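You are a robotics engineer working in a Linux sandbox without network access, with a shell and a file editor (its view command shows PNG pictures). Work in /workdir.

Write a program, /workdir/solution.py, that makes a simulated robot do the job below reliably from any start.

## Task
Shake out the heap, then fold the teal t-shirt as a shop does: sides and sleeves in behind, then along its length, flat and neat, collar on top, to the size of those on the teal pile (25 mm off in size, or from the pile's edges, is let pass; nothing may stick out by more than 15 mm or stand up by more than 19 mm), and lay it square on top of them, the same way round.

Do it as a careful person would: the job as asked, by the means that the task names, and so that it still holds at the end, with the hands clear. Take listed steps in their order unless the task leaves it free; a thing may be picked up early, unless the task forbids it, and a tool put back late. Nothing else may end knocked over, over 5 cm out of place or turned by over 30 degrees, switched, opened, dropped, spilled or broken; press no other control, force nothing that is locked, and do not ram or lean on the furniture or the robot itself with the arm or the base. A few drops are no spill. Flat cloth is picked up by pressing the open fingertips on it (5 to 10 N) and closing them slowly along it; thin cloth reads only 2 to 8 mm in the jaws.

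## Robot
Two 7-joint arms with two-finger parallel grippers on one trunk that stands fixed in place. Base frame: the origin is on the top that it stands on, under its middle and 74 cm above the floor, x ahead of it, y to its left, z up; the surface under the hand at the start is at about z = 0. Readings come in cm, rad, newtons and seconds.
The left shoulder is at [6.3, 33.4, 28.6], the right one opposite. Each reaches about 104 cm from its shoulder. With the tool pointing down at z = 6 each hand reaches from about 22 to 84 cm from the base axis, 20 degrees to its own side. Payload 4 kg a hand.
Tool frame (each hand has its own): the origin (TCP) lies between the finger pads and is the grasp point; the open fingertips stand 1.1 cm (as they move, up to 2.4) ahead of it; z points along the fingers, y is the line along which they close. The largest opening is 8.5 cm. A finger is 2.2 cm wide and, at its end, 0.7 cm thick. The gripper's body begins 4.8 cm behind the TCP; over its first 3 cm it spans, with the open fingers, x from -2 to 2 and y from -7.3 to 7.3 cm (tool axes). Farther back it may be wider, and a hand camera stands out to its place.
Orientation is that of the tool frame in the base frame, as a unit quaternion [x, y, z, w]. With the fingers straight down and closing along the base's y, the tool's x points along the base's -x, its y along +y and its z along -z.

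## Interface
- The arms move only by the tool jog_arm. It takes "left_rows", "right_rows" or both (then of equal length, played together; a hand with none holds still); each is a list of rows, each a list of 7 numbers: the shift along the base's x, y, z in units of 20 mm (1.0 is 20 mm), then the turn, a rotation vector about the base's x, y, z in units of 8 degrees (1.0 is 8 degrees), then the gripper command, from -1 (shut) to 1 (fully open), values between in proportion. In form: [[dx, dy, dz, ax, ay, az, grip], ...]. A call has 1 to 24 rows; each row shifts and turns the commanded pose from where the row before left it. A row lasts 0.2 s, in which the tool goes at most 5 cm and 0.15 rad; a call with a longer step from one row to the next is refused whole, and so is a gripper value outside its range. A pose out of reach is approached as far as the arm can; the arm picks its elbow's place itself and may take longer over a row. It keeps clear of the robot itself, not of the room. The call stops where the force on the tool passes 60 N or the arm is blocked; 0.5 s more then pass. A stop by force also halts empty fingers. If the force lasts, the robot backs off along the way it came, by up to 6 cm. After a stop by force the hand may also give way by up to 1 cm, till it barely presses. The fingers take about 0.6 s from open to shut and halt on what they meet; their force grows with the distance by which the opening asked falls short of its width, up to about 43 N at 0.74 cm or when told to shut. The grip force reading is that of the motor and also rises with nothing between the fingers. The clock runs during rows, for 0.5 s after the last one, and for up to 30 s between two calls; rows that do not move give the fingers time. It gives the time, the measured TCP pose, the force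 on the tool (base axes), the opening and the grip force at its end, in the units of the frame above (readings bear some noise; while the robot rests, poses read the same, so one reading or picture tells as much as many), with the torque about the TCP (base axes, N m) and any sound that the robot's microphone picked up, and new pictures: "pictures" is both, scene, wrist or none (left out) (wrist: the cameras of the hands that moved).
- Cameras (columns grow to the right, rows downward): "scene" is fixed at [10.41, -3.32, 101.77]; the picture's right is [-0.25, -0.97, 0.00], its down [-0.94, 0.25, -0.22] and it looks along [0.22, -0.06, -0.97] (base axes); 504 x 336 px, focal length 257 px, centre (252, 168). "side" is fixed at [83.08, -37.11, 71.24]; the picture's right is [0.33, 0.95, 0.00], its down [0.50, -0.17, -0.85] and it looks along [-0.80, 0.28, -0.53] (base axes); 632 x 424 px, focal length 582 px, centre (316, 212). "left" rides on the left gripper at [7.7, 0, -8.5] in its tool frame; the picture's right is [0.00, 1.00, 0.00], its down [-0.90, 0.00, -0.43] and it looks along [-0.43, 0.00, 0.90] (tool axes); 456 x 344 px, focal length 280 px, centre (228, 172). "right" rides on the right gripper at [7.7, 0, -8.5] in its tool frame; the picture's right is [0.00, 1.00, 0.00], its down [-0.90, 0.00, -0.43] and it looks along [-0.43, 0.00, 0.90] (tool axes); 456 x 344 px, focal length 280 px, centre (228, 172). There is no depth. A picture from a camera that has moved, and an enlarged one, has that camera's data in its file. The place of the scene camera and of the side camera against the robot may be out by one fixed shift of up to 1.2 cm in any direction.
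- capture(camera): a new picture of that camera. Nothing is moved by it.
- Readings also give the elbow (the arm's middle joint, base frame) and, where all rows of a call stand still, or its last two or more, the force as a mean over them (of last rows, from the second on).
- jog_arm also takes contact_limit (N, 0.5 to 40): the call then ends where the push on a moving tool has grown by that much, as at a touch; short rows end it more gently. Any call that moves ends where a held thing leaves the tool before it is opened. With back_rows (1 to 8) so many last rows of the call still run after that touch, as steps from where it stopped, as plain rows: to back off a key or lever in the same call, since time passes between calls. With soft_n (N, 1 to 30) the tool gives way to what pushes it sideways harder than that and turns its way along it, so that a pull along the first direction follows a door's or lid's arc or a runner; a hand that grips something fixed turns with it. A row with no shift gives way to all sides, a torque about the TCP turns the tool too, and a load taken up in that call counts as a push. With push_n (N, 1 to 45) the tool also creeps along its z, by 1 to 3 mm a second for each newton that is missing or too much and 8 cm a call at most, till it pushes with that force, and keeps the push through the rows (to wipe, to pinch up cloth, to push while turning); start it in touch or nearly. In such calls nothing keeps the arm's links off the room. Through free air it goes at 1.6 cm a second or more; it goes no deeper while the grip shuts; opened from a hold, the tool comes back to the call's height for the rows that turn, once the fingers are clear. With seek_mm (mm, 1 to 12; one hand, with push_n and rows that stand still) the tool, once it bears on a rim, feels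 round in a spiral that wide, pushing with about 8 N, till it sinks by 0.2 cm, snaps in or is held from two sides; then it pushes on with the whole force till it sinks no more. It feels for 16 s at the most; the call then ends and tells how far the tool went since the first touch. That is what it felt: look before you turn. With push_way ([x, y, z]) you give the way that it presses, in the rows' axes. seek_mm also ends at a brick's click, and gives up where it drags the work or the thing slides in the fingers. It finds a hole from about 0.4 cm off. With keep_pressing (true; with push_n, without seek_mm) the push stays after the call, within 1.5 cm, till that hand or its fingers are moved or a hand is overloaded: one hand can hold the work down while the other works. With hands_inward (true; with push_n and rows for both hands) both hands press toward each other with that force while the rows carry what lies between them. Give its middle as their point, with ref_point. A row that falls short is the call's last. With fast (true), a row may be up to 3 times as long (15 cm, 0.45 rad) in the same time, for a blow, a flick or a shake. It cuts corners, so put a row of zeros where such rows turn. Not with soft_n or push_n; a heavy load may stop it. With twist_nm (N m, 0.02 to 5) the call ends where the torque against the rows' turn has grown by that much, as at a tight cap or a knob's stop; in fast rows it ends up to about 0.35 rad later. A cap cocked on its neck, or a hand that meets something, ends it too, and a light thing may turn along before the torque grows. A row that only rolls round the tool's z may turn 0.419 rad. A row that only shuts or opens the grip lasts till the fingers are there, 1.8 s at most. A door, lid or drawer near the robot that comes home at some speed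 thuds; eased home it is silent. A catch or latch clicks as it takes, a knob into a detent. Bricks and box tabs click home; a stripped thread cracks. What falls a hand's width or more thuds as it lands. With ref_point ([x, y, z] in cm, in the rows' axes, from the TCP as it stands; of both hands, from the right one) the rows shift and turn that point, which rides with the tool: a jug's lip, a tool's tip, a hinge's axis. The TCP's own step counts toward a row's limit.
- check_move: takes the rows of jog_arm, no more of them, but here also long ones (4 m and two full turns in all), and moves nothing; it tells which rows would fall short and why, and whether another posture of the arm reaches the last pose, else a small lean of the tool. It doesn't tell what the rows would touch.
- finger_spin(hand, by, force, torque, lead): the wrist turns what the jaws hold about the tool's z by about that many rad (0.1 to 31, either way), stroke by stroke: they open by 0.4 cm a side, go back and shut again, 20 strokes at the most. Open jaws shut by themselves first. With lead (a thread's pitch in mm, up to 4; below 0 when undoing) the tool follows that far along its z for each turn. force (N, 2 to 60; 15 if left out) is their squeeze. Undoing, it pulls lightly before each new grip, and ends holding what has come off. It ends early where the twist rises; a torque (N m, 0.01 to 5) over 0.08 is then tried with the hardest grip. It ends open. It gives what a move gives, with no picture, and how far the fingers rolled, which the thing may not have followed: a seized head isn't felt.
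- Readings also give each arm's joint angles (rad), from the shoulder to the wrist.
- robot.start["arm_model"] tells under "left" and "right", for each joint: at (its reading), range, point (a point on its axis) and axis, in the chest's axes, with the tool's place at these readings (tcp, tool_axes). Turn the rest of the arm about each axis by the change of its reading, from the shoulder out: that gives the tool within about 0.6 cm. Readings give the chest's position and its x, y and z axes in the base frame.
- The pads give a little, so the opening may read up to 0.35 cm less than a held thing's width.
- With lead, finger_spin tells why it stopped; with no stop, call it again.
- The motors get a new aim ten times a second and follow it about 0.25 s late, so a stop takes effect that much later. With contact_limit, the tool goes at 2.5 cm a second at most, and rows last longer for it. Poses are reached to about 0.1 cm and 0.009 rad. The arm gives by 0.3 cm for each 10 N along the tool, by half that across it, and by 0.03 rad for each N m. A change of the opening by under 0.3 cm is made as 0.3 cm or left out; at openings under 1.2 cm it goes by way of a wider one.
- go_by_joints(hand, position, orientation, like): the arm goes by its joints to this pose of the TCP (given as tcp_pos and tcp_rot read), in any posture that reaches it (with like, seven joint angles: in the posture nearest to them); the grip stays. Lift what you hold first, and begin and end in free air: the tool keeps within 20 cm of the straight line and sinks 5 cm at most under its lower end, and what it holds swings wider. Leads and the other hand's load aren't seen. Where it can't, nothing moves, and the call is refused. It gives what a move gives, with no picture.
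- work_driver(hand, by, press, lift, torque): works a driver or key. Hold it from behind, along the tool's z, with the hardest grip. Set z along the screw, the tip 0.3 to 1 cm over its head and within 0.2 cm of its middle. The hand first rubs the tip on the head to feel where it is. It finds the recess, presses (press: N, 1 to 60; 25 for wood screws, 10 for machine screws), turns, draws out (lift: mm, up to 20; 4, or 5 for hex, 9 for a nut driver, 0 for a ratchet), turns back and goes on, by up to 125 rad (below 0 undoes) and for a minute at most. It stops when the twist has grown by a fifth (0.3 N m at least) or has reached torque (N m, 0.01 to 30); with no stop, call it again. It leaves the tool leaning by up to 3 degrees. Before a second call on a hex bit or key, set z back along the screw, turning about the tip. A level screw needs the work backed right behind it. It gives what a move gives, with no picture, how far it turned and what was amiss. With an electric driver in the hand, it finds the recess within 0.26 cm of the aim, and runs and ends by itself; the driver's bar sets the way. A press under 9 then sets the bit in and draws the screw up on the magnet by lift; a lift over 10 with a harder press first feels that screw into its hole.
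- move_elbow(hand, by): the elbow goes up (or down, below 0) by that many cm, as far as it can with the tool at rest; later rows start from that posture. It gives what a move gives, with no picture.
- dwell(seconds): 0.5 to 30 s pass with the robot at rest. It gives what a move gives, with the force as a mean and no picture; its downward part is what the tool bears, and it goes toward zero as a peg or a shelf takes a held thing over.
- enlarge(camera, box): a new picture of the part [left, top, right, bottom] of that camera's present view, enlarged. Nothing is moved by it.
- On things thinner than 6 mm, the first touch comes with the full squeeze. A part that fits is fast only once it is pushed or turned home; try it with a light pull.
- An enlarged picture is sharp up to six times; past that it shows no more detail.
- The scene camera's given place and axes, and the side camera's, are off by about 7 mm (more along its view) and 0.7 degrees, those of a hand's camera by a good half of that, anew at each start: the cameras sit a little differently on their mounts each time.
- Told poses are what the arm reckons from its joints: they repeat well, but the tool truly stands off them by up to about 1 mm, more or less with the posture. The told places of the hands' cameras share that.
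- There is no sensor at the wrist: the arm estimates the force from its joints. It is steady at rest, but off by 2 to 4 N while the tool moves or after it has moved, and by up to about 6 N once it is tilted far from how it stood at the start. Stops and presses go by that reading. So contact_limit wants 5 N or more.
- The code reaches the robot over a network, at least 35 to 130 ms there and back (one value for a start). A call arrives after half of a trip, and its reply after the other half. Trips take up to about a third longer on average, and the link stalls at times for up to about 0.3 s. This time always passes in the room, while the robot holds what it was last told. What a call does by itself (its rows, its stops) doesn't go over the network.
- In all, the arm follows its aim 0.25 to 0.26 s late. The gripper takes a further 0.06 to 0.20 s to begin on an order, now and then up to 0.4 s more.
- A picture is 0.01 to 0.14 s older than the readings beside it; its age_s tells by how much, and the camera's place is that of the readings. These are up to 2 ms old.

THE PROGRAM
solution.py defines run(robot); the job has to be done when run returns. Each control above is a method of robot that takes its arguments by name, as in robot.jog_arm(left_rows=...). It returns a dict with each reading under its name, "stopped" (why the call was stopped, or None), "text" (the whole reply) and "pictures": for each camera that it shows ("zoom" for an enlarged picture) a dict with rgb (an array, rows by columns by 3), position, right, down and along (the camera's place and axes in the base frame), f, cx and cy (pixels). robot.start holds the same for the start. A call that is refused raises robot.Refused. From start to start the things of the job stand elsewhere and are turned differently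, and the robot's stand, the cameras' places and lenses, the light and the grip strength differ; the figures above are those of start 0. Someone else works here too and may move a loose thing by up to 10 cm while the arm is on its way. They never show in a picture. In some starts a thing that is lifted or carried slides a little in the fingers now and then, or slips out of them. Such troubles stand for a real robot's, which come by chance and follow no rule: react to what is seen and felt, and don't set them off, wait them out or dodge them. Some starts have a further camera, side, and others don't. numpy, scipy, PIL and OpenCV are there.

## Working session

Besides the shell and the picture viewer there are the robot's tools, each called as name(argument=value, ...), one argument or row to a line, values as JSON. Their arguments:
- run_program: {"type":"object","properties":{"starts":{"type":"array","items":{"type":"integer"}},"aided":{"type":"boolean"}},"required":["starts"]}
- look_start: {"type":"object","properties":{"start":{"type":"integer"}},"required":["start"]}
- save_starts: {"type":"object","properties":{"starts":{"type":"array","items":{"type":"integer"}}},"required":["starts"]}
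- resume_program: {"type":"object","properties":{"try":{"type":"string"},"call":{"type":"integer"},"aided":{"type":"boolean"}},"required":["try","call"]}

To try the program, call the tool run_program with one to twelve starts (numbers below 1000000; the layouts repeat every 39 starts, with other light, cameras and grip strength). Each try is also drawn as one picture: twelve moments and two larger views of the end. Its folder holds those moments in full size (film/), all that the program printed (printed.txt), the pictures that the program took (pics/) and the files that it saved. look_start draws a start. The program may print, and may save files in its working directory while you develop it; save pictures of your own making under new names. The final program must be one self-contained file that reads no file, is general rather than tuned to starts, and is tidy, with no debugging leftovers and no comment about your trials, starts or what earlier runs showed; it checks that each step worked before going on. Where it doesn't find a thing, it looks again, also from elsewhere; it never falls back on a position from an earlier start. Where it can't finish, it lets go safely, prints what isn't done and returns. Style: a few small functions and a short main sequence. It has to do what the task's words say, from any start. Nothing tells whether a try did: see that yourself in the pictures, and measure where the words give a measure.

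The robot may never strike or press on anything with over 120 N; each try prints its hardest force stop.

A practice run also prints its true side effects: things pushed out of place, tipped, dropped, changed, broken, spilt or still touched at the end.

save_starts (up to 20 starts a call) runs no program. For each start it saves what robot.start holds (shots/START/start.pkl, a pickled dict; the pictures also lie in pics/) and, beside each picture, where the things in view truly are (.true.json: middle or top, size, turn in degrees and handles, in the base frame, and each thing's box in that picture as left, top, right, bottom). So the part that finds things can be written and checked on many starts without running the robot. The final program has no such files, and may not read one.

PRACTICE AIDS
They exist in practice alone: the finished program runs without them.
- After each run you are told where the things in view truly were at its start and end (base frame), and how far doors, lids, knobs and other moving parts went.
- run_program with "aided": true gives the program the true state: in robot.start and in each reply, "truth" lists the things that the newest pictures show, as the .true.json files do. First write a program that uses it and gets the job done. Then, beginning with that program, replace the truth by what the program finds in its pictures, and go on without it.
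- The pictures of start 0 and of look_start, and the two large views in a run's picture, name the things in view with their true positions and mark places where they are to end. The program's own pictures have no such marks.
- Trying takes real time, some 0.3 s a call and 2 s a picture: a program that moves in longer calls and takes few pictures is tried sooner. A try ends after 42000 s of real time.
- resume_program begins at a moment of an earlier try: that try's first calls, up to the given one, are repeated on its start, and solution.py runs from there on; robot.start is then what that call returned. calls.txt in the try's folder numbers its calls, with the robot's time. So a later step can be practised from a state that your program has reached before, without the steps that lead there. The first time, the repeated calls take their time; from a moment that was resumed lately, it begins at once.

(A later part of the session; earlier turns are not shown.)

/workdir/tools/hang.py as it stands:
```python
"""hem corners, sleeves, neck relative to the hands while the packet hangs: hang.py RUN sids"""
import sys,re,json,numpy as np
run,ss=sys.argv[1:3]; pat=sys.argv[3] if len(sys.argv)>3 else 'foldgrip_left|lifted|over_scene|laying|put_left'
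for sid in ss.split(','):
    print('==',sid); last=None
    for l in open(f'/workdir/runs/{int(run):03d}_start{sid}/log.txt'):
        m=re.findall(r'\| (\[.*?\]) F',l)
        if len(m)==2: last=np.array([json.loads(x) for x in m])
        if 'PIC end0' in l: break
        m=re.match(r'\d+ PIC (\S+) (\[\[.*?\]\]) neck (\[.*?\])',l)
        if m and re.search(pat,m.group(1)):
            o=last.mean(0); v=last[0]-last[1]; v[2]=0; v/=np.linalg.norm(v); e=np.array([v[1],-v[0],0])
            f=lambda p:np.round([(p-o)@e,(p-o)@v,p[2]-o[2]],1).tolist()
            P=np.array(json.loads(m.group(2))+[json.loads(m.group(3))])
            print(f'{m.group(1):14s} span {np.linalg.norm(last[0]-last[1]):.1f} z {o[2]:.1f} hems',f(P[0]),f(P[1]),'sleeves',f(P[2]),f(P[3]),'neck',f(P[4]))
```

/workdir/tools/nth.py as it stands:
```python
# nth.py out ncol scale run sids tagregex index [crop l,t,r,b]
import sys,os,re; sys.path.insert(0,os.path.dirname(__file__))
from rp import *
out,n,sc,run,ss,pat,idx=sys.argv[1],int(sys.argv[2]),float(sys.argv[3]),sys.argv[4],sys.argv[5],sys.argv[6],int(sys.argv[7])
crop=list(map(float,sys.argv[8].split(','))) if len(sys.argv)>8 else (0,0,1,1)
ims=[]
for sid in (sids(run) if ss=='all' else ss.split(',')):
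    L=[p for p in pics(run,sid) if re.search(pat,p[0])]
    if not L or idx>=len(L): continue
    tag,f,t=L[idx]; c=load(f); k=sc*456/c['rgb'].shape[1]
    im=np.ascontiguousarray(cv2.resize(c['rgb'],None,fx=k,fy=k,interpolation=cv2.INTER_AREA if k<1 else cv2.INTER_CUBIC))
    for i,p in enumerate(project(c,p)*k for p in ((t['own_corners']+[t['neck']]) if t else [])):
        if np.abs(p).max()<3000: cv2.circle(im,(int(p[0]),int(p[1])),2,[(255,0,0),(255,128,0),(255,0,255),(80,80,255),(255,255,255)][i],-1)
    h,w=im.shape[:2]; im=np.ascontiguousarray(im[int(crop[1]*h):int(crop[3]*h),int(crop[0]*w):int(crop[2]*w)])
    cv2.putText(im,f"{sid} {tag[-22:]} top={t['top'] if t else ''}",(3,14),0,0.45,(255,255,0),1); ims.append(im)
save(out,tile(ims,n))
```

View /workdir/view/a.png

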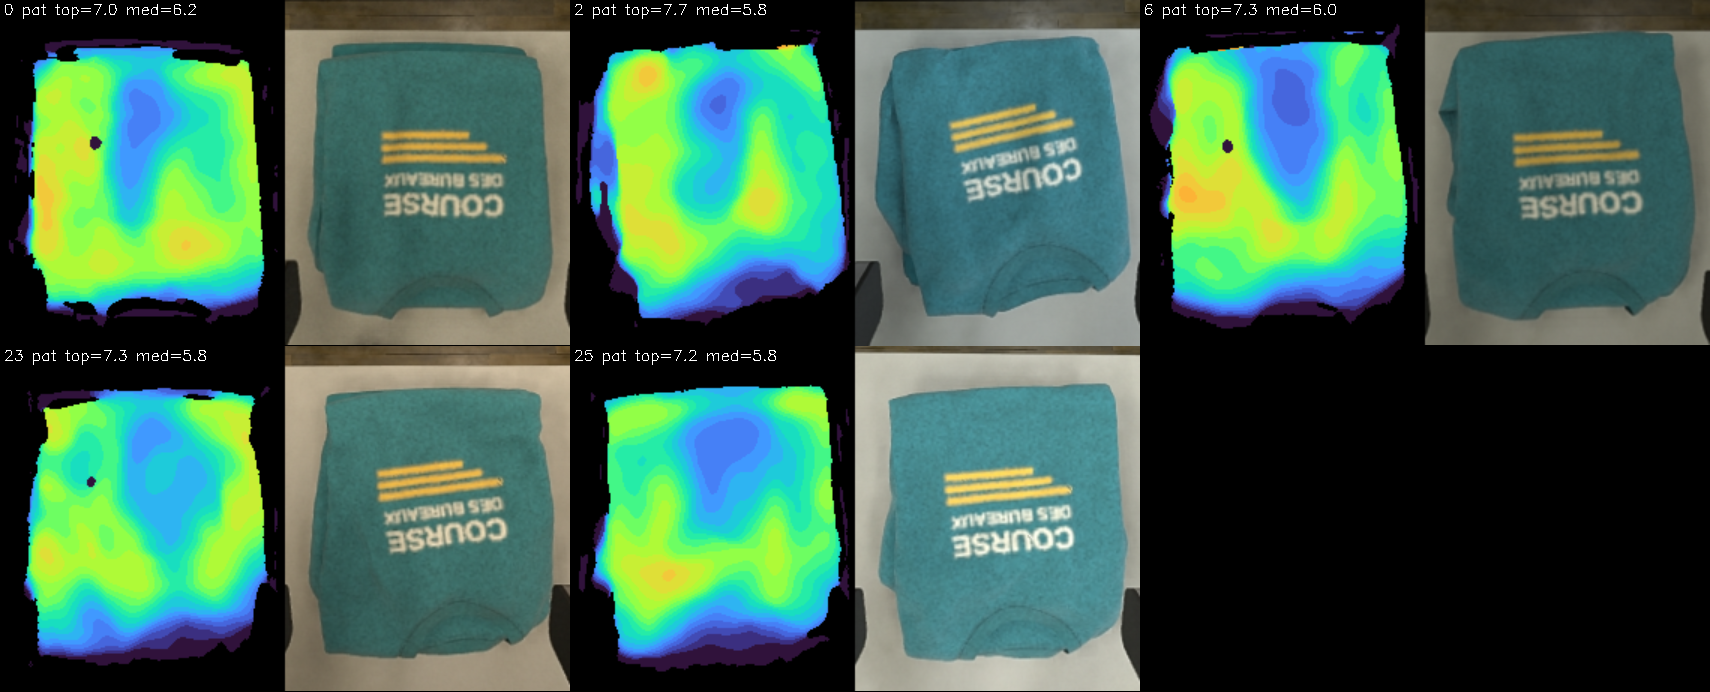

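View /workdir/view/b.png

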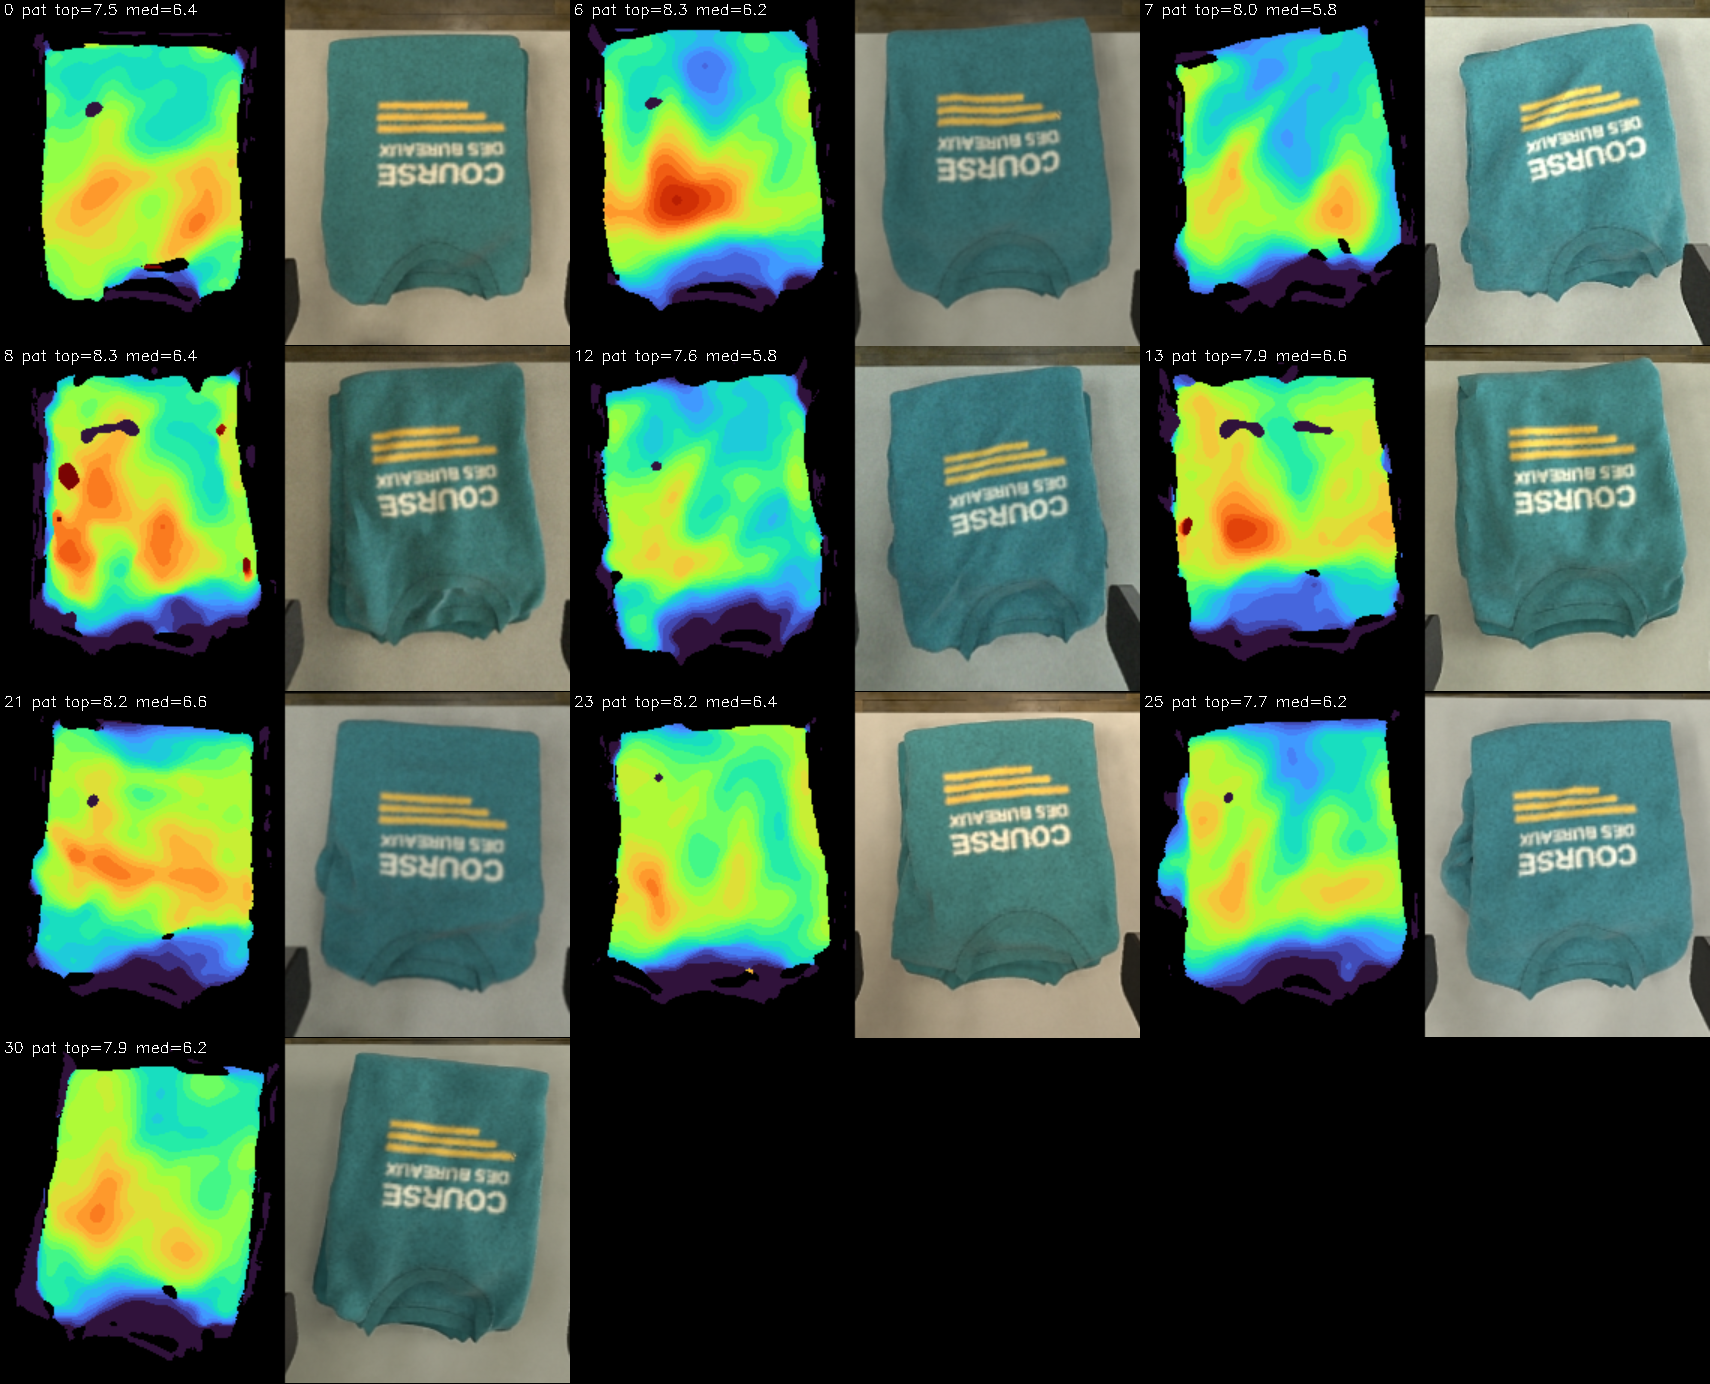

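```bash
cd /workdir && cat tools/pknum.py; python tools/pknum.py 18 all 2>&1 | cut -c1-260; python tools/hang.py 18 all 2>&1 | cut -c1-260; python tools/foldaim.py 18 | cut -c1-220
```

```text
"""packet numbers from the fold_length look"""
import sys,re,numpy as np; sys.path.insert(0,'/workdir/tools')
from rp import pics,sids
from common import load
G={}; exec(open('/workdir/src/core.py').read(),G)
run,ss,pat=sys.argv[1:4]
for sid in (sids(run) if ss=='all' else ss.split(',')):
    for tag,fn,t in pics(run,sid):
        if not re.search(pat,tag): continue
        c=load(fn); pl=G['Plan'](c,1.0); n=np.array(t['neck']); 
        from scipy import ndimage
        lab,_=ndimage.label(pl.cloth); B=np.array(t['box']); k=lab[tuple(np.int32((B.mean(0)[:2]-G['CORNER'])/0.3))]; pl.cloth=lab==k
        o,h,s=pl.fit([(3.5,-13),*G['COLLAR'],(3.5,13)],range(60,120,3)); u,v=G['way'](h),G['way'](h+90); b=G['box_round'](pl)
        f=lambda p:[round(float((np.array(p)-o)@a),1) for a in (u,v)]+[p[2]]
        print(sid,'h',round(h),'s',round(s,2),'box',round(b.length,1),round(b.width,1),'P',[round((pl.edge(o+15*u+d*v,u)-o)@u,1) for d in (-10,0,10)],'neck',f(n),'hems',[f(p) for p in t['own_corners'][:2]],'box',[f(p)[:2] for p in B],'top',t['top'])
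Traceback (most recent call last):
  File "/workdir/tools/pknum.py", line 6, in <module>
    run,ss,pat=sys.argv[1:4]
    ^^^^^^^^^^
ValueError: not enough values to unpack (expected 3, got 2)
== all
Traceback (most recent call last):
  File "/workdir/tools/hang.py", line 6, in <module>
    for l in open(f'/workdir/runs/{int(run):03d}_start{sid}/log.txt'):
             ~~~~^^^^^^^^^^^^^^^^^^^^^^^^^^^^^^^^^^^^^^^^^^^^^^^^^^^^
FileNotFoundError: [Errno 2] No such file or directory: '/workdir/runs/018_startall/log.txt'
18  0 collarfit  78.2 geo  80.5 | mid: axis  80.1 fold  82.1 | end: axis  80.5 shoulders  81.4 fold  80.0 skew  -0.5 neckerr [-1.3  0.4] L 34.3
18  6 collarfit  81.2 geo  84.8 | mid: axis  83.6 fold  86.1 | end: axis  83.2 shoulders  82.3 fold  84.3 skew  +1.1 neckerr [0.5 1.4] L 36.3
18  7 collarfit  82.0 geo  82.8 | mid: axis  80.7 fold  84.4 | end: axis  81.0 shoulders  79.8 fold  81.9 skew  +0.9 neckerr [-0.2  0.8] L 34.2
18  8 collarfit  81.3 geo  83.1 | mid: axis  83.3 fold  85.2 | end: axis  84.0 shoulders  81.0 fold  82.8 skew  -1.2 neckerr [0.5 0.2] L 34.9
18 12 collarfit  80.8 geo  82.1 | mid: axis  80.2 fold  84.2 | end: axis  80.0 shoulders  80.7 fold  80.8 skew  +0.8 neckerr [-0.1  0.9] L 36.2
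18 13 collarfit  83.1 geo  84.6 | mid: axis  85.4 fold  88.5 | end: axis  85.3 shoulders  85.4 fold  85.3 skew  +0.1 neckerr [0.5 0.1] L 35.2
18 21 collarfit  80.6 geo  81.6 | mid: axis  83.0 fold  87.1 | end: axis  83.4 shoulders  83.0 fold  84.7 skew  +1.3 neckerr [0.8 1.4] L 36.1
18 23 collarfit  83.7 geo  84.1 | mid: axis  85.7 fold  85.8 | end: axis  85.9 shoulders  92.3 fold  86.1 skew  +0.2 neckerr [-0.4 -0.6] L 33.8
18 25 collarfit  80.5 geo  82.8 | mid: axis  82.4 fold  87.1 | end: axis  83.2 shoulders  79.7 fold  84.3 skew  +1.0 neckerr [ 0.8 -0.3] L 35.2
18 30 collarfit  83.6 geo  85.7 | mid: axis  85.4 fold  84.7 | end: axis  85.3 shoulders  83.1 fold  86.0 skew  +0.8 neckerr [0.2 0.6] L 35.2
```

```bash
cd /workdir && python tools/nth.py view/a.png 4 1.0 18 all 'look_at_packet' 0 0.12,0.0,0.88,1.0
```

```text
(no output)
```

View /workdir/view/a.png

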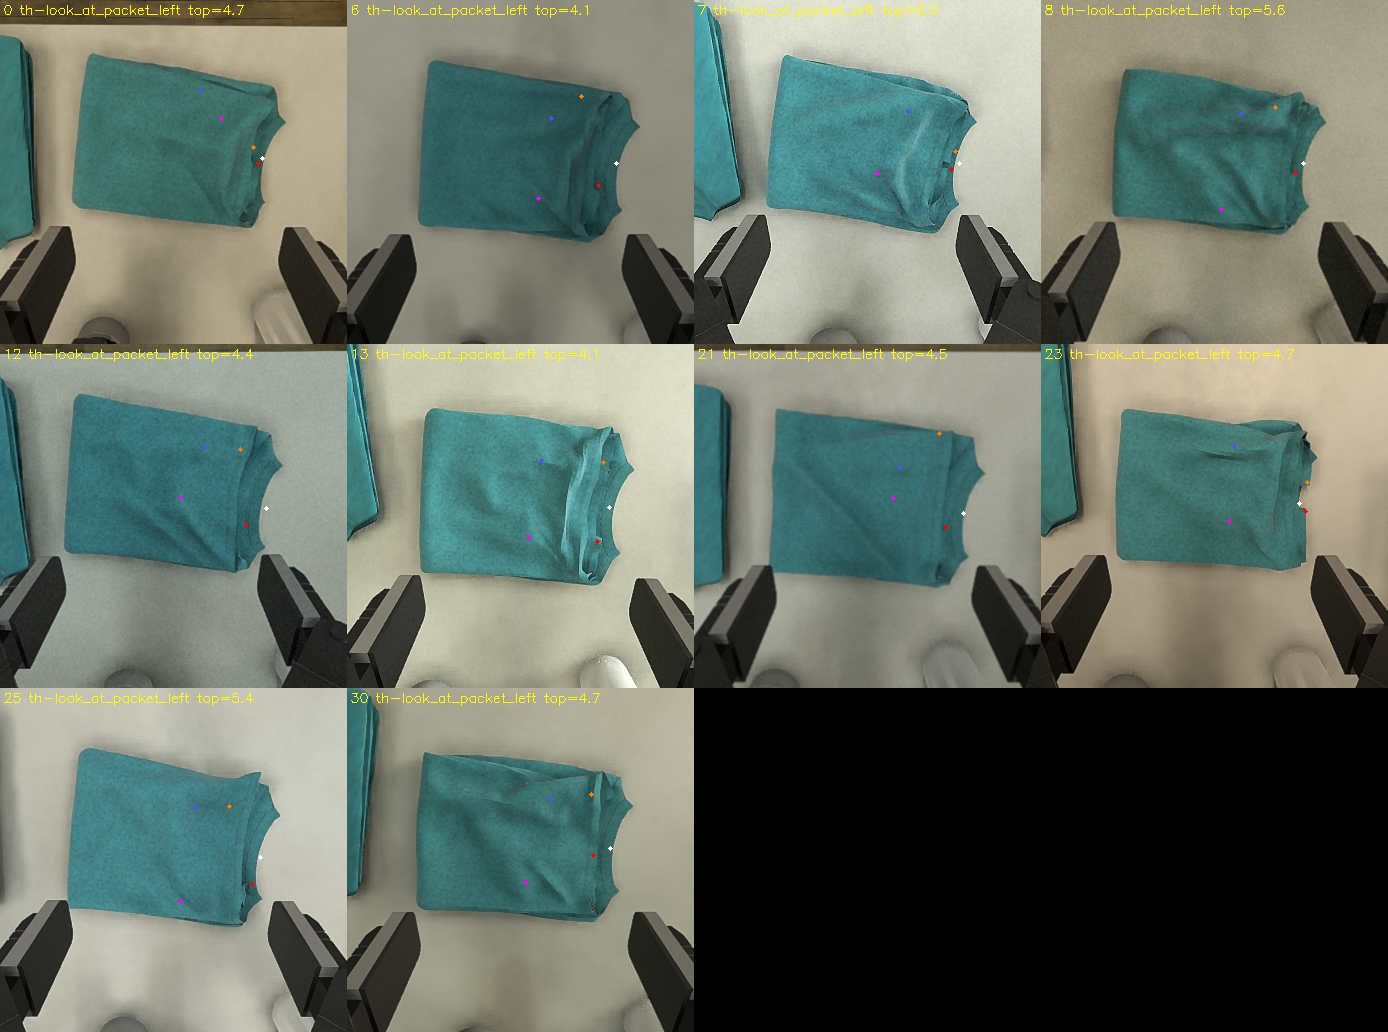

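```bash
cd /workdir && cat tools/hang.py; python tools/hang.py 18 0,6,7,8,12,13,21,23,25,30 'over_|foldgrip|put_' 2>&1 | cut -c1-220; python tools/pknum.py 18 all look_at_packet | cut -c1-200; python tools/nth.py view/a.png 4 1.0 18 all 'fold_far_side-overview' 0
```

```text
"""hem corners, sleeves, neck relative to the hands while the packet hangs: hang.py RUN sids"""
import sys,re,json,numpy as np
run,ss=sys.argv[1:3]; pat=sys.argv[3] if len(sys.argv)>3 else 'foldgrip_left|lifted|over_scene|laying|put_left'
for sid in ss.split(','):
    print('==',sid); last=None
    for l in open(f'/workdir/runs/{int(run):03d}_start{sid}/log.txt'):
        m=re.findall(r'\| (\[.*?\]) F',l)
        if len(m)==2: last=np.array([json.loads(x) for x in m])
        if 'PIC end0' in l: break
        m=re.match(r'\d+ PIC (\S+) (\[\[.*?\]\]) neck (\[.*?\])',l)
        if m and re.search(pat,m.group(1)):
            o=last.mean(0); v=last[0]-last[1]; v[2]=0; v/=np.linalg.norm(v); e=np.array([v[1],-v[0],0])
            f=lambda p:np.round([(p-o)@e,(p-o)@v,p[2]-o[2]],1).tolist()
            P=np.array(json.loads(m.group(2))+[json.loads(m.group(3))])
            print(f'{m.group(1):14s} span {np.linalg.norm(last[0]-last[1]):.1f} z {o[2]:.1f} hems',f(P[0]),f(P[1]),'sleeves',f(P[2]),f(P[3]),'neck',f(P[4]))
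== 0
draw_over_edge-overview_right span 66.8 z 50.1 hems [-22.6, 0.2, -48.3] [16.0, 3.2, -49.9] sleeves [24.9, -50.1, -57.4] [-6.2, -49.0, -49.6] neck [-0.2, -63.2, -49.9]
draw_over_edge-overview_right span 67.0 z 50.0 hems [17.5, 4.6, -49.8] [-20.4, -0.1, -49.2] sleeves [-4.2, -53.1, -49.0] [25.4, -48.6, -58.7] neck [-0.3, -64.4, -49.8]
draw_over_edge-overview_right span 66.9 z 50.0 hems [-13.7, 0.3, -49.2] [9.0, 2.6, -49.8] sleeves [25.9, -49.6, -51.3] [2.5, -52.4, -48.7] neck [-6.7, -65.7, -49.8]
foldgrip_left  span 19.1 z 3.3 hems [27.8, -0.6, -1.8] [26.7, 2.2, -2.9] sleeves [20.1, 6.2, -1.9] [15.8, 10.0, -2.0] neck [28.6, 0.5, -3.1]
over_scene     span 19.5 z 43.6 hems [0.3, -4.1, -32.0] [-0.4, 7.2, -31.7] sleeves [-1.0, 7.2, -26.8] [-2.5, 7.9, -24.4] neck [-3.5, -0.1, -34.7]
put_left       span 19.6 z 8.2 hems [-26.1, -4.8, -4.1] [-26.8, 6.5, -3.5] sleeves [-24.2, 7.0, -3.1] [-23.2, 6.7, -1.6] neck [-31.4, -0.9, -4.1]
== 6
draw_over_edge-overview_right span 68.6 z 50.1 hems [-23.6, -2.3, -48.7] [23.6, 1.7, -49.9] sleeves [39.8, -50.2, -51.0] [-4.1, -53.1, -49.1] neck [6.5, -65.4, -49.9]
draw_over_edge-overview_right span 68.7 z 50.0 hems [24.2, 1.7, -49.6] [-18.0, -2.8, -48.7] sleeves [-0.7, -55.8, -49.4] [40.4, -50.8, -50.2] neck [5.8, -66.6, -49.8]
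draw_over_edge-overview_right span 68.7 z 50.0 hems [-11.3, -1.1, -49.3] [15.4, 2.3, -49.8] sleeves [33.3, -49.7, -49.9] [4.7, -53.1, -48.9] neck [0.0, -66.2, -49.8]
foldgrip_left  span 22.1 z 3.2 hems [27.3, -3.8, -1.7] [22.4, 10.9, -1.8] sleeves [17.1, -7.5, -2.3] [17.7, 6.6, -2.3] neck [30.4, 0.2, -3.0]
over_scene     span 24.1 z 45.2 hems [-0.7, -5.9, -30.6] [-0.1, 13.9, -28.6] sleeves [-2.4, 3.4, -27.1] [-2.4, 3.4, -24.5] neck [-3.0, 0.2, -35.2]
put_left       span 23.5 z 7.9 hems [-23.1, -9.6, -3.8] [-25.2, 7.6, -3.5] sleeves [-22.7, 0.9, -1.6] [-21.3, -0.1, -1.5] neck [-30.4, -3.5, -3.8]
== 7
draw_over_edge-overview_right span 66.7 z 50.0 hems [-23.2, -0.8, -47.8] [17.6, 2.7, -49.7] sleeves [34.9, -49.6, -50.1] [-6.3, -51.5, -49.2] neck [1.1, -64.9, -49.8]
draw_over_edge-overview_right span 66.8 z 50.0 hems [18.5, 4.7, -49.7] [-22.0, -0.1, -48.8] sleeves [-5.7, -53.5, -49.0] [35.2, -47.9, -50.6] neck [1.4, -64.5, -49.8]
draw_over_edge-overview_right span 66.7 z 50.0 hems [-13.3, -0.1, -49.4] [7.5, 4.7, -49.8] sleeves [28.0, -46.8, -49.9] [0.9, -53.0, -49.0] neck [-5.1, -64.6, -49.8]
foldgrip_left  span 19.0 z 3.1 hems [27.0, -1.1, -2.2] [27.4, 2.2, -2.8] sleeves [14.3, -3.9, -1.4] [17.7, 7.5, -2.6] neck [28.4, 0.1, -2.9]
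over_scene     span 19.9 z 42.2 hems [-1.6, -3.3, -31.2] [-0.0, 10.5, -32.4] sleeves [-0.0, -0.8, -24.5] [-1.8, 3.3, -25.3] neck [-4.6, -0.9, -34.5]
put_left       span 19.4 z 8.1 hems [-25.8, -6.9, -3.2] [-26.9, 8.6, -3.5] sleeves [-20.5, -2.8, -2.6] [-22.8, 0.1, -1.9] neck [-30.7, -5.2, -4.0]
== 8
draw_over_edge-overview_right span 66.7 z 50.1 hems [-17.1, 0.4, -48.5] [9.7, 10.6, -49.7] sleeves [37.9, -38.5, -49.7] [-2.6, -44.2, -49.5] neck [6.0, -56.9, -49.9]
draw_over_edge-overview_right span 66.8 z 50.0 hems [25.5, 4.4, -49.6] [-16.9, 0.5, -49.3] sleeves [-0.4, -53.2, -48.9] [40.7, -48.4, -51.0] neck [6.5, -64.1, -49.8]
draw_over_edge-overview_right span 66.7 z 50.1 hems [-8.8, 0.4, -49.3] [15.7, 3.9, -49.9] sleeves [33.9, -48.4, -49.8] [6.1, -52.1, -48.7] neck [0.0, -65.2, -49.9]
foldgrip_left  span 18.9 z 3.2 hems [27.7, -0.9, -2.4] [22.2, 9.7, -1.3] sleeves [15.8, -9.1, -1.9] [16.7, 7.8, -1.9] neck [29.1, 0.9, -3.0]
over_scene     span 18.8 z 43.8 hems [1.6, -3.5, -31.2] [-0.1, 12.1, -28.2] sleeves [-0.4, -5.7, -24.0] [-3.7, 5.9, -24.5] neck [-3.9, 0.6, -35.2]
put_left       span 17.8 z 7.8 hems [-23.2, -8.1, -3.7] [-24.2, 8.5, -1.6] sleeves [-19.1, -9.0, -2.5] [-22.0, 1.3, -2.8] neck [-31.0, -4.4, -3.7]
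== 12
draw_over_edge-overview_right span 66.8 z 50.1 hems [-29.7, -2.1, -48.8] [17.1, 3.4, -49.6] sleeves [30.7, -49.5, -55.7] [-7.6, -51.5, -49.3] neck [1.7, -65.0, -49.9]
draw_over_edge-overview_right span 66.8 z 50.1 hems [18.6, 4.8, -49.9] [-20.8, -1.8, -47.7] sleeves [-4.6, -53.5, -48.9] [30.4, -47.9, -56.1] neck [2.4, -64.7, -49.9]
draw_over_edge-overview_right span 66.9 z 50.1 hems [-14.4, -0.6, -49.4] [9.4, 2.5, -49.9] sleeves [27.4, -49.7, -49.9] [1.5, -52.9, -49.2] neck [-5.8, -66.5, -49.9]
foldgrip_left  span 18.4 z 3.2 hems [26.8, -5.6, -1.9] [24.4, 7.2, -2.3] sleeves [14.9, -1.9, -0.3] [18.4, 7.0, -2.7] neck [30.4, -2.3, -3.0]
over_scene     span 18.8 z 43.9 hems [1.6, -5.4, -30.9] [-1.6, 12.5, -30.2] sleeves [0.1, 1.1, -24.4] [-4.2, 7.2, -24.5] neck [-3.5, 0.9, -36.4]
put_left       span 18.7 z 8.3 hems [-23.1, -8.4, -4.2] [-24.6, 10.8, -4.0] sleeves [-20.2, -0.5, -3.9] [-22.8, 4.1, -1.9] neck [-32.5, -2.9, -4.2]
== 13
draw_over_edge-overview_right span 66.9 z 50.1 hems [-18.7, -0.7, -47.9] [23.3, 1.7, -49.8] sleeves [39.3, -50.7, -50.0] [-3.1, -52.2, -49.3] neck [4.7, -65.4, -49.9]
draw_over_edge-overview_right span 67.0 z 50.1 hems [25.6, 3.1, -49.9] [-18.0, -2.2, -49.3] sleeves [1.6, -53.3, -49.5] [40.9, -49.3, -52.0] neck [8.1, -65.2, -49.9]
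draw_over_edge-overview_right span 66.8 z 50.0 hems [-12.2, -0.2, -49.2] [14.4, 2.4, -49.8] sleeves [33.1, -49.0, -49.8] [5.2, -52.2, -48.8] neck [-0.7, -65.8, -49.8]
foldgrip_left  span 19.9 z 3.2 hems [26.4, -5.7, -1.0] [26.0, 8.1, -2.2] sleeves [14.6, -6.3, -2.0] [15.3, 7.3, -2.5] neck [28.3, 0.3, -3.0]
over_scene     span 20.8 z 43.9 hems [1.9, -6.8, -30.5] [0.5, 10.2, -29.6] sleeves [-3.0, -0.9, -23.3] [-3.6, 5.4, -22.5] neck [-3.3, 1.1, -33.9]
put_left       span 20.4 z 8.3 hems [-21.2, -9.8, -4.2] [-22.5, 9.2, -4.2] sleeves [-19.9, -0.4, -2.9] [-19.9, 2.2, -2.2] neck [-29.1, -1.5, -4.2]
== 21
draw_over_edge-overview_right span 66.6 z 50.0 hems [-24.9, -1.2, -47.9] [15.8, 5.6, -49.7] sleeves [30.3, -45.9, -56.8] [-8.6, -51.5, -49.2] neck [3.5, -62.7, -49.8]
draw_over_edge-overview_right span 66.7 z 50.0 hems [20.0, 2.8, -49.7] [-22.0, -1.0, -49.2] sleeves [-5.3, -54.7, -49.1] [30.7, -50.4, -55.8] neck [1.6, -65.8, -49.8]
draw_over_edge-overview_right span 66.8 z 50.0 hems [-14.7, -2.0, -49.3] [10.4, 1.9, -49.8] sleeves [29.0, -49.8, -49.9] [0.8, -54.0, -48.6] neck [-4.4, -67.0, -49.8]
foldgrip_left  span 19.1 z 3.2 hems [26.7, -3.5, -2.8] [23.3, 12.4, -1.1] sleeves [16.9, 1.1, -0.8] [17.5, 6.4, -1.9] neck [29.7, -0.6, -3.0]
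over_scene     span 19.8 z 44.1 hems [-0.5, -6.3, -30.8] [0.2, 10.8, -29.6] sleeves [0.0, 2.0, -26.4] [-3.0, 3.4, -26.1] neck [-2.9, -0.7, -36.1]
put_left       span 19.5 z 8.1 hems [-24.4, -8.1, -4.0] [-22.8, 9.9, -3.9] sleeves [-20.2, 1.3, -3.6] [-23.3, 1.5, -3.2] neck [-30.9, -1.2, -4.0]
== 23
draw_over_edge-overview_right span 66.9 z 50.0 hems [-19.5, -1.6, -48.3] [22.6, 2.0, -48.5] sleeves [40.8, -49.5, -50.8] [-1.6, -51.2, -49.4] neck [7.7, -64.3, -49.8]
draw_over_edge-overview_right span 66.9 z 50.0 hems [24.5, 6.5, -49.3] [-15.6, 0.7, -48.2] sleeves [0.9, -52.3, -49.0] [40.7, -45.7, -52.1] neck [8.1, -62.6, -49.8]
draw_over_edge-overview_right span 67.0 z 50.0 hems [-8.6, 1.1, -49.3] [16.9, 3.5, -49.8] sleeves [34.2, -49.0, -49.8] [7.6, -51.0, -48.9] neck [-0.4, -64.6, -49.8]
foldgrip_left  span 18.6 z 3.3 hems [28.2, -2.1, -3.0] [27.8, 3.1, -2.9] sleeves [14.9, -4.7, -2.2] [14.8, 8.1, -2.4] neck [26.9, -0.8, -3.1]
over_scene     span 19.4 z 41.6 hems [0.5, -5.3, -32.9] [-0.2, 9.6, -33.4] sleeves [-1.6, -1.2, -23.7] [-3.6, 5.3, -22.6] neck [-3.5, -0.8, -33.2]
put_left       span 19.1 z 8.1 hems [-26.6, -8.6, -4.0] [-27.3, 8.2, -3.8] sleeves [-20.8, -3.2, -2.3] [-21.1, 2.5, -1.6] neck [-29.1, -3.1, -4.0]
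== 25
draw_over_edge-overview_right span 66.9 z 50.0 hems [-23.6, -0.1, -48.2] [16.3, 4.2, -48.5] sleeves [35.5, -48.7, -51.1] [-7.6, -51.5, -49.5] neck [1.5, -63.6, -49.8]
draw_over_edge-overview_right span 66.9 z 50.0 hems [23.2, 3.4, -49.8] [-23.9, -0.2, -48.8] sleeves [-5.3, -53.6, -49.1] [36.1, -50.2, -52.6] neck [3.0, -65.4, -49.8]
draw_over_edge-overview_right span 66.9 z 50.0 hems [-15.3, 0.5, -49.3] [12.5, 2.8, -49.8] sleeves [29.5, -49.9, -49.8] [0.7, -52.3, -48.9] neck [-5.1, -65.9, -49.8]
foldgrip_left  span 18.9 z 3.2 hems [28.2, -5.9, -1.5] [22.2, 6.9, -2.2] sleeves [16.2, -10.6, -2.3] [16.6, 6.2, -2.7] neck [29.2, -1.1, -3.0]
over_scene     span 19.9 z 43.3 hems [2.0, -7.4, -32.8] [-0.1, 14.7, -29.0] sleeves [-2.2, -2.2, -27.4] [-2.9, 2.7, -26.8] neck [-3.2, 0.8, -36.0]
put_left       span 19.5 z 8.1 hems [-24.7, -12.5, -4.0] [-22.7, 12.7, -7.1] sleeves [-22.9, -5.7, -3.5] [-24.6, -3.6, -3.2] neck [-33.1, -3.9, -4.0]
== 30
draw_over_edge-overview_right span 66.9 z 50.0 hems [-17.6, -0.4, -47.6] [20.7, 5.5, -49.7] sleeves [40.2, -46.0, -51.4] [-1.6, -51.1, -49.2] neck [8.2, -63.0, -49.8]
draw_over_edge-overview_right span 66.7 z 50.1 hems [24.5, 4.2, -49.9] [-16.6, -1.0, -49.3] sleeves [0.0, -53.8, -49.4] [40.6, -48.3, -51.6] neck [7.3, -64.8, -49.9]
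draw_over_edge-overview_right span 66.6 z 50.0 hems [-8.8, 1.2, -49.3] [14.7, 5.2, -49.8] sleeves [33.8, -46.1, -49.8] [6.8, -51.3, -48.7] neck [0.9, -64.0, -49.8]
foldgrip_left  span 20.1 z 3.5 hems [26.6, -1.6, -2.2] [25.0, 8.8, -1.8] sleeves [15.4, -7.0, -1.6] [18.4, 7.5, -3.0] neck [30.1, -0.1, -3.3]
over_scene     span 20.9 z 45.2 hems [1.9, -4.0, -30.0] [-1.1, 9.1, -30.2] sleeves [-0.4, -4.4, -23.9] [-2.9, 6.4, -24.2] neck [-3.8, 0.5, -35.6]
put_left       span 20.6 z 8.3 hems [-22.6, -5.1, -3.9] [-23.5, 6.6, -3.5] sleeves [-20.3, -5.4, -3.4] [-23.4, 1.2, -2.5] neck [-32.1, -2.5, -4.2]
0 h 79 s 0.85 box 34.6 26.1 P [np.float64(34.7), np.float64(34.5), np.float64(33.8)] neck [2.1, -0.8, np.float64(0.2)] hems [[2.9, 0.2, 1.5], [4.1, -2.4, 0.4]] box [[2.8, -12.4], [34.0, -12.9], [33.5,
6 h 82 s 0.91 box 36.6 28.3 P [np.float64(36.6), np.float64(36.4), np.float64(35.8)] neck [2.0, -0.9, np.float64(0.2)] hems [[5.0, 3.2, 1.5], [10.5, -11.3, 1.4]] box [[3.0, -12.6], [36.4, -13.1], [35.
7 h 81 s 0.89 box 34.2 26.2 P [np.float64(34.1), np.float64(34.5), np.float64(34.1)] neck [1.1, -0.3, np.float64(0.2)] hems [[2.4, 1.0, 0.8], [2.1, -2.2, 0.4]] box [[1.5, -10.9], [32.9, -13.7], [32.6,
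8 h 82 s 0.86 box 35.1 25.5 P [np.float64(34.9), np.float64(35.0), np.float64(34.5)] neck [1.8, -0.1, np.float64(0.2)] hems [[3.2, 1.6, 0.9], [8.8, -8.9, 1.9]] box [[1.6, -10.2], [34.3, -11.2], [33.9,
12 h 80 s 0.9 box 36.3 27.1 P [np.float64(36.3), np.float64(36.1), np.float64(35.6)] neck [0.8, 0.2, np.float64(0.2)] hems [[4.1, 3.6, 1.3], [7.4, -8.9, 0.9]] box [[1.5, -11.8], [34.5, -12.8], [34.2, 
13 h 83 s 0.86 box 36.2 28.2 P [np.float64(36.2), np.float64(35.8), np.float64(35.2)] neck [2.7, -0.6, np.float64(0.2)] hems [[4.4, 5.4, 2.3], [5.1, -8.2, 0.9]] box [[4.3, -13.9], [35.8, -12.8], [34.7
21 h 82 s 0.9 box 35.8 28.0 P [np.float64(35.9), np.float64(35.4), np.float64(34.9)] neck [1.7, -0.2, np.float64(0.2)] hems [[4.6, 2.7, 0.4], [8.9, -12.9, 1.9]] box [[2.8, -13.5], [35.8, -13.0], [34.6
23 h 91 s 0.72 box 33.8 25.5 P [np.float64(33.4), np.float64(34.7), np.float64(30.7)] neck [2.4, 0.4, np.float64(0.2)] hems [[1.3, 1.8, 0.3], [1.2, -3.4, 0.4]] box [[3.2, -12.8], [32.6, -14.5], [34.6,
25 h 80 s 0.9 box 35.2 27.7 P [np.float64(35.4), np.float64(35.2), np.float64(34.3)] neck [1.3, 0.2, np.float64(0.2)] hems [[2.2, 5.0, 1.8], [8.7, -7.6, 1.0]] box [[1.7, -11.0], [34.9, -11.0], [32.9, 
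30 h 84 s 0.92 box 36.3 27.1 P [np.float64(36.0), np.float64(36.4), np.float64(35.6)] neck [2.2, -0.0, np.float64(0.2)] hems [[5.4, 1.4, 1.3], [7.2, -8.9, 1.7]] box [[2.9, -12.1], [35.3, -12.2], [34.4
```

View /workdir/view/a.png

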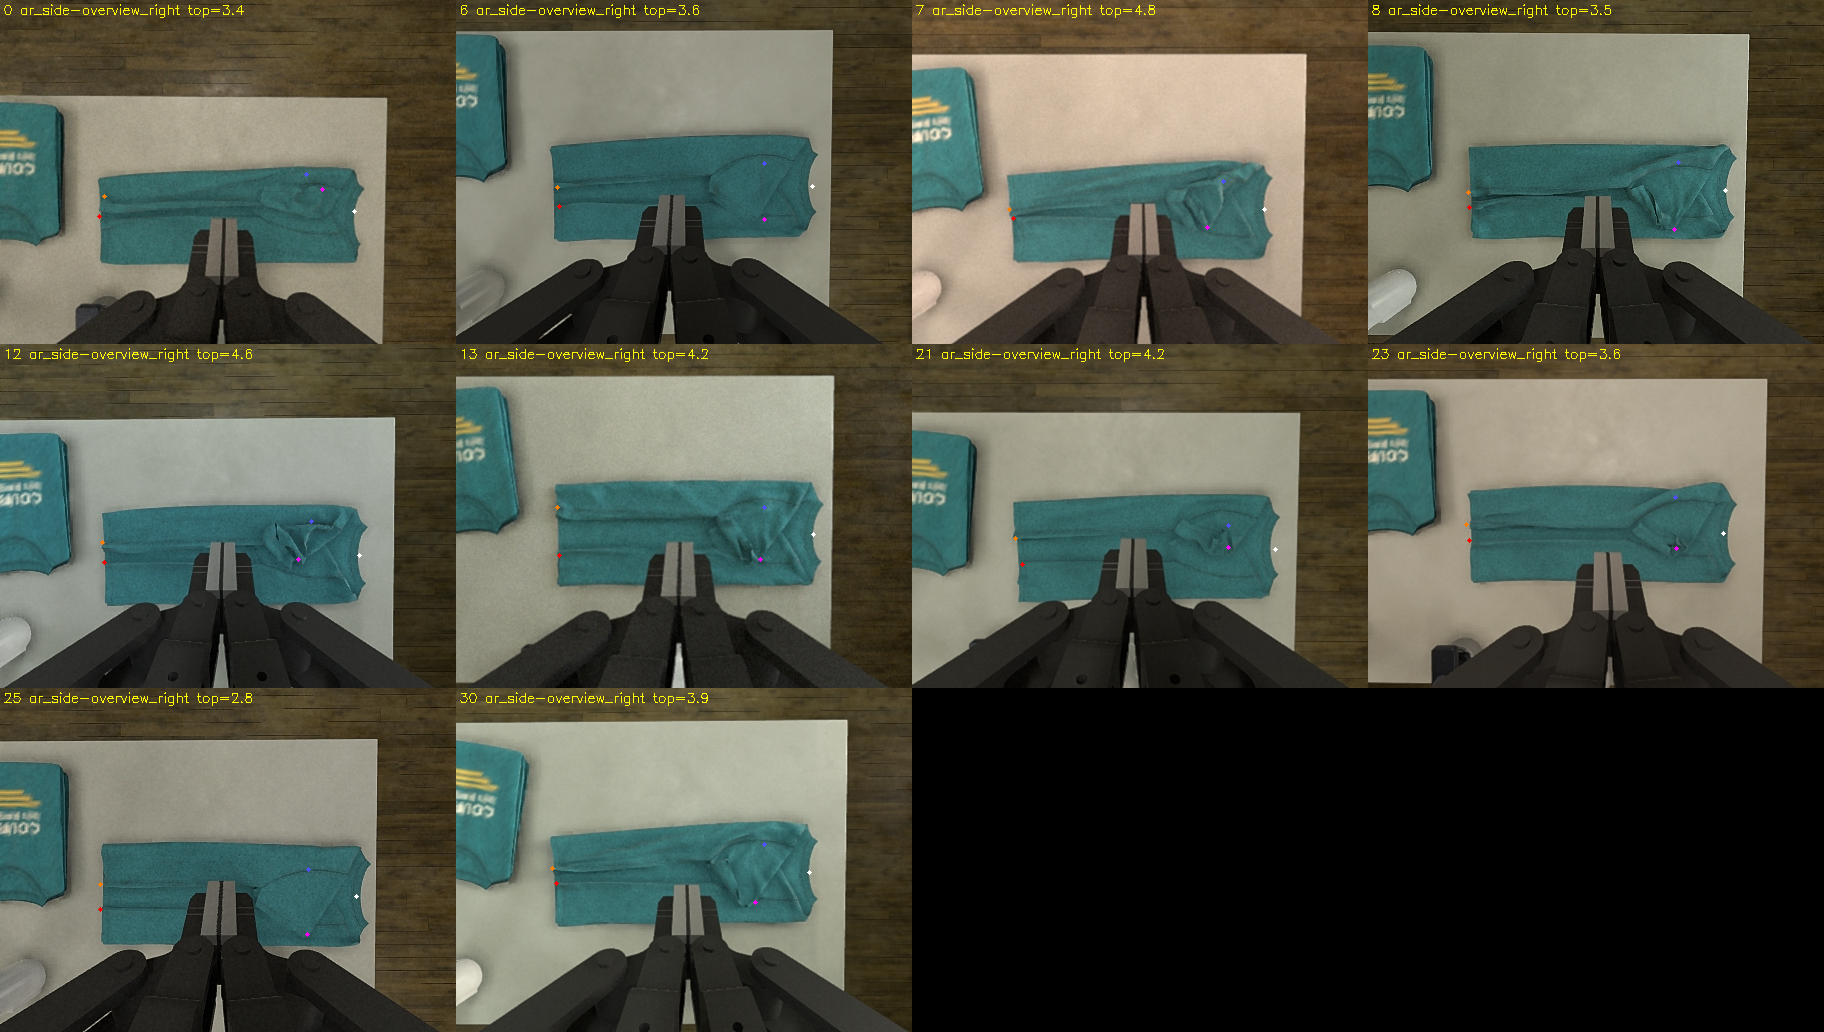

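```bash
cd /workdir && python tools/nth.py view/a.png 4 1.3 17 all 'fold_far_side-overview' 0 0.17,0.3,0.92,0.8; python tools/nth.py view/b.png 4 1.3 18 all 'fold_far_side-overview' 0 0.17,0.3,0.92,0.8; python - <<'E'
import cv2,numpy as np
cv2.imwrite('/workdir/view/a.png',np.vstack([cv2.imread('/workdir/view/a.png'),cv2.imread('/workdir/view/b.png')]))
E
cat old/src17/plan.py; grep -n "release" old/src17/*.py; grep -n "def sleeve_end" -A32 old/src17/main.py
```

```text
def spec(**k):
    s = SimpleNamespace(**{**dict(angle=0, open=5.0, end_in=2.5, side_in=2.5, tilt=0, creep=0, least=0.2), **k})
    vars(s).setdefault("bite", s.end_in + s.open / 2)
    return s
H1, H1S = spec(side_in=0.9), spec(open=4.0, end_in=1.2, side_in=0.9, tilt=8, creep=1)
H2, H3 = spec(angle=45, open=7.0, end_in=1.6, side_in=1.6, bite=2.5), spec(angle=90, end_in=1.6, side_in=1.5, creep=1, bite=2.7)
H4 = spec(open=4.0, end_in=1.2, side_in=2.0, tilt=8, creep=1)
F0, F1, F3 = spec(least=0.3), spec(end_in=1.0, tilt=8, creep=1, least=0.3), spec(open=6.0, end_in=1.0, side_in=3.5, tilt=8, creep=1, least=0.3)
F2, F4 = spec(angle=45, open=8.0, end_in=2.0, side_in=2.0, bite=3.0, least=0.3), spec(open=5.5, end_in=1.2, least=0.3)
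SA = dict(side_open=5.0, side_in=2.2, side_z=4.1, short=4.0, sweep=4.0, side_let=2.5, lean=25)
SB, SC, SD = dict(SA, side_z=6.5, sweep=0.0, side_let=4.0, short=4.7), dict(SA, side_z=5.2, side_let=3.0, short=4.3), dict(SA, side_z=7.5, lean=45, sweep=0.0, side_let=4.0, short=4.0)
DEFAULT = dict(SA, width=27.0, side_end=2.6, hem=H1, hem_at=5.5, hem_z=3.5, hem_lean=25, hem_sweep=3.0, hem_let=4.0,
               fold=F1, taut=0.2, drag=2.0, put_lean=25, put_z=3.0, put_open=4.5, put_sweep=3.0, pat=1)
PLAN = {0: dict(SB, hem=H1, fold=F1, drag=1.0), 19: dict(SC, hem=H1S, fold=F0, put_sweep=5.0), 21: dict(SA, hem=H4, fold=F2, drag=1.0, pat=0), 12: dict(SD, hem=H2, fold=F4, put_sweep=0.0, put_z=4.0),
        2: dict(SB, hem=H3, fold=F3, hem_sweep=0.0, drag=4.0), 7: dict(SC, hem=H1, fold=F2, hem_sweep=5.0, put_sweep=0.0, pat=0), 25: dict(SA, hem=H1S, fold=F1, hem_sweep=0.0, hem_z=4.5, drag=-1.0, put_z=2.0),
        8: dict(SD, hem=H2, fold=F0, hem_sweep=0.0, drag=4.0, pat=0), 6: dict(SC, hem=H1S, fold=F1, put_z=4.0), 13: dict(SB, hem=H1, fold=F4, hem_z=4.5, put_lean=35, pat=0),
        23: dict(SC, hem=H3, fold=F1, drag=0.0, put_sweep=0.0), 30: dict(SA, hem=H4, fold=F3, hem_z=2.5, hem_sweep=5.0, put_z=2.0, put_sweep=5.0, pat=0)}
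old/src17/arms.py:118:    def release(self, hands, sweep=np.zeros(3), opening=3.5, rise=16):
old/src17/e4.py:17:def release(b, hands, w=4.0, rise=14, away=(0, 0, 0)):
old/src17/e4.py:116:    b.path(*legs); shots(b, "fold2"); release(b, HANDS)
old/src17/e4.py:132:    b.path(*[{**l, "step": 3.5} for l in legs]); shots(b, "put"); release(b, HANDS)
old/src17/e4.py:154:    b.path({**pairp(g.c + 16.5 * e, 11, g.a, half, 90), "step": 3.5}, pairp(g.c + 17 * e, 8, g.a, half, 90)); shots(b, "put"); release(b, HANDS)
old/src17/e4.py:161:    release(b, ["right"]); top(b, g, "packet")
old/src17/e4.py:167:    b.path(*[{**pairp(g.c + x * e, z, g.a, half, cam), "step": 3} for x, z in ((19, 42 - u0), (-16 + u0, 12), (-18 + u0, 8))]); shots(b, "put"); release(b, HANDS)
old/src17/e4.py:180:        b.path({"right": ([X - 4, g.yr, 9],), "step": 2}, {"right": ([X - 6.5, g.yr, 4.2],), "step": 2}); release(b, HANDS); top(b, g, "flat2")
old/src17/e4.py:185:        release(b, HANDS); top(b, g, "flat1")
old/src17/e4.py:190:            release(b, HANDS); top(b, g, "flat2")
old/src17/e4.py:197:            release(b, HANDS)
old/src17/main.py:136:    arms.release(HANDS)
old/src17/main.py:192:    arms.release(HANDS, -V.sweep * far, V.side_let)
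old/src17/plan_kin.py:2:               slack=0, gather=0, hem=-2, low=3.4, release="spread", press=1.0, gap=1.3)
161:def sleeve_end(plan, pile, origin, u, far):
162-    """The place to pinch the far sleeve: just inside its tip, or short of the table's edge."""
163-    cloth = plan.xyz[plan.cloth]
164-    cloth = cloth[(cloth[:, 0] < pile.far - 2.5) & ((cloth - origin) @ u < 34)]
165-    along, out = (cloth - origin) @ u, (cloth - origin) @ far
166-    tip = along[out > out.max() - 1.5]
167-    return origin + min(tip.min() + 2.5, tip.mean()) * u + (out.max() - (V.side_in + 0.4 if np.ptp(tip) < 9 else 1.3)) * far
168-
169-
170-def fold_far_side(arms, pile, plan):
171-    origin, u, far = find_collar(plan, ((4.3, -15), (3.0, 12)))
172-    near = [plan.edge(origin + d * u, -far) for d in (9, 59)]
173-    corner = plan.edge(plan.edge(origin + 40 * u + 14 * far, u) - V.side_end * u, far)
174-    grips = {"right": sleeve_end(plan, pile, origin, u, far), "left": corner - V.side_in * far}
175-    note("half", near=[(n - origin) @ far for n in near], grips=[[(p - origin) @ u, (p - origin) @ far] for p in grips.values()])
176-    heading = bearing(near[1] - near[0]) - 90
177-    far = way(heading)
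178-    arms.take({hand: (p, heading - 90) for hand, p in grips.items()}, inward=-0.7 * far, opening=V.side_open)
179-    beyond = {hand: (p - near[0]) @ far - V.width for hand, p in grips.items()}
180-
181-    def both(turn):
182-        leg = {}
183-        for hand, p in grips.items():
184-            r = beyond[hand] - V.short * turn / 180
185-            shift = (r * np.cos(np.radians(turn)) - beyond[hand]) * far
186-            z = 3.2 + (V.side_z - 3.2) * turn / 180 + 0.8 * max(r, 4) * np.sin(np.radians(turn))
187-            leg[hand] = (at_height(p + shift, z), pitched(heading, heading - 90, V.lean * turn / 180))
188-        return leg
189-
190-    arms.move(*[both(turn) for turn in range(30, 181, 30)], step=3.5)
191-    peek("side", ("side",))
192-    arms.release(HANDS, -V.sweep * far, V.side_let)
193-    return overview(arms, pile)
```

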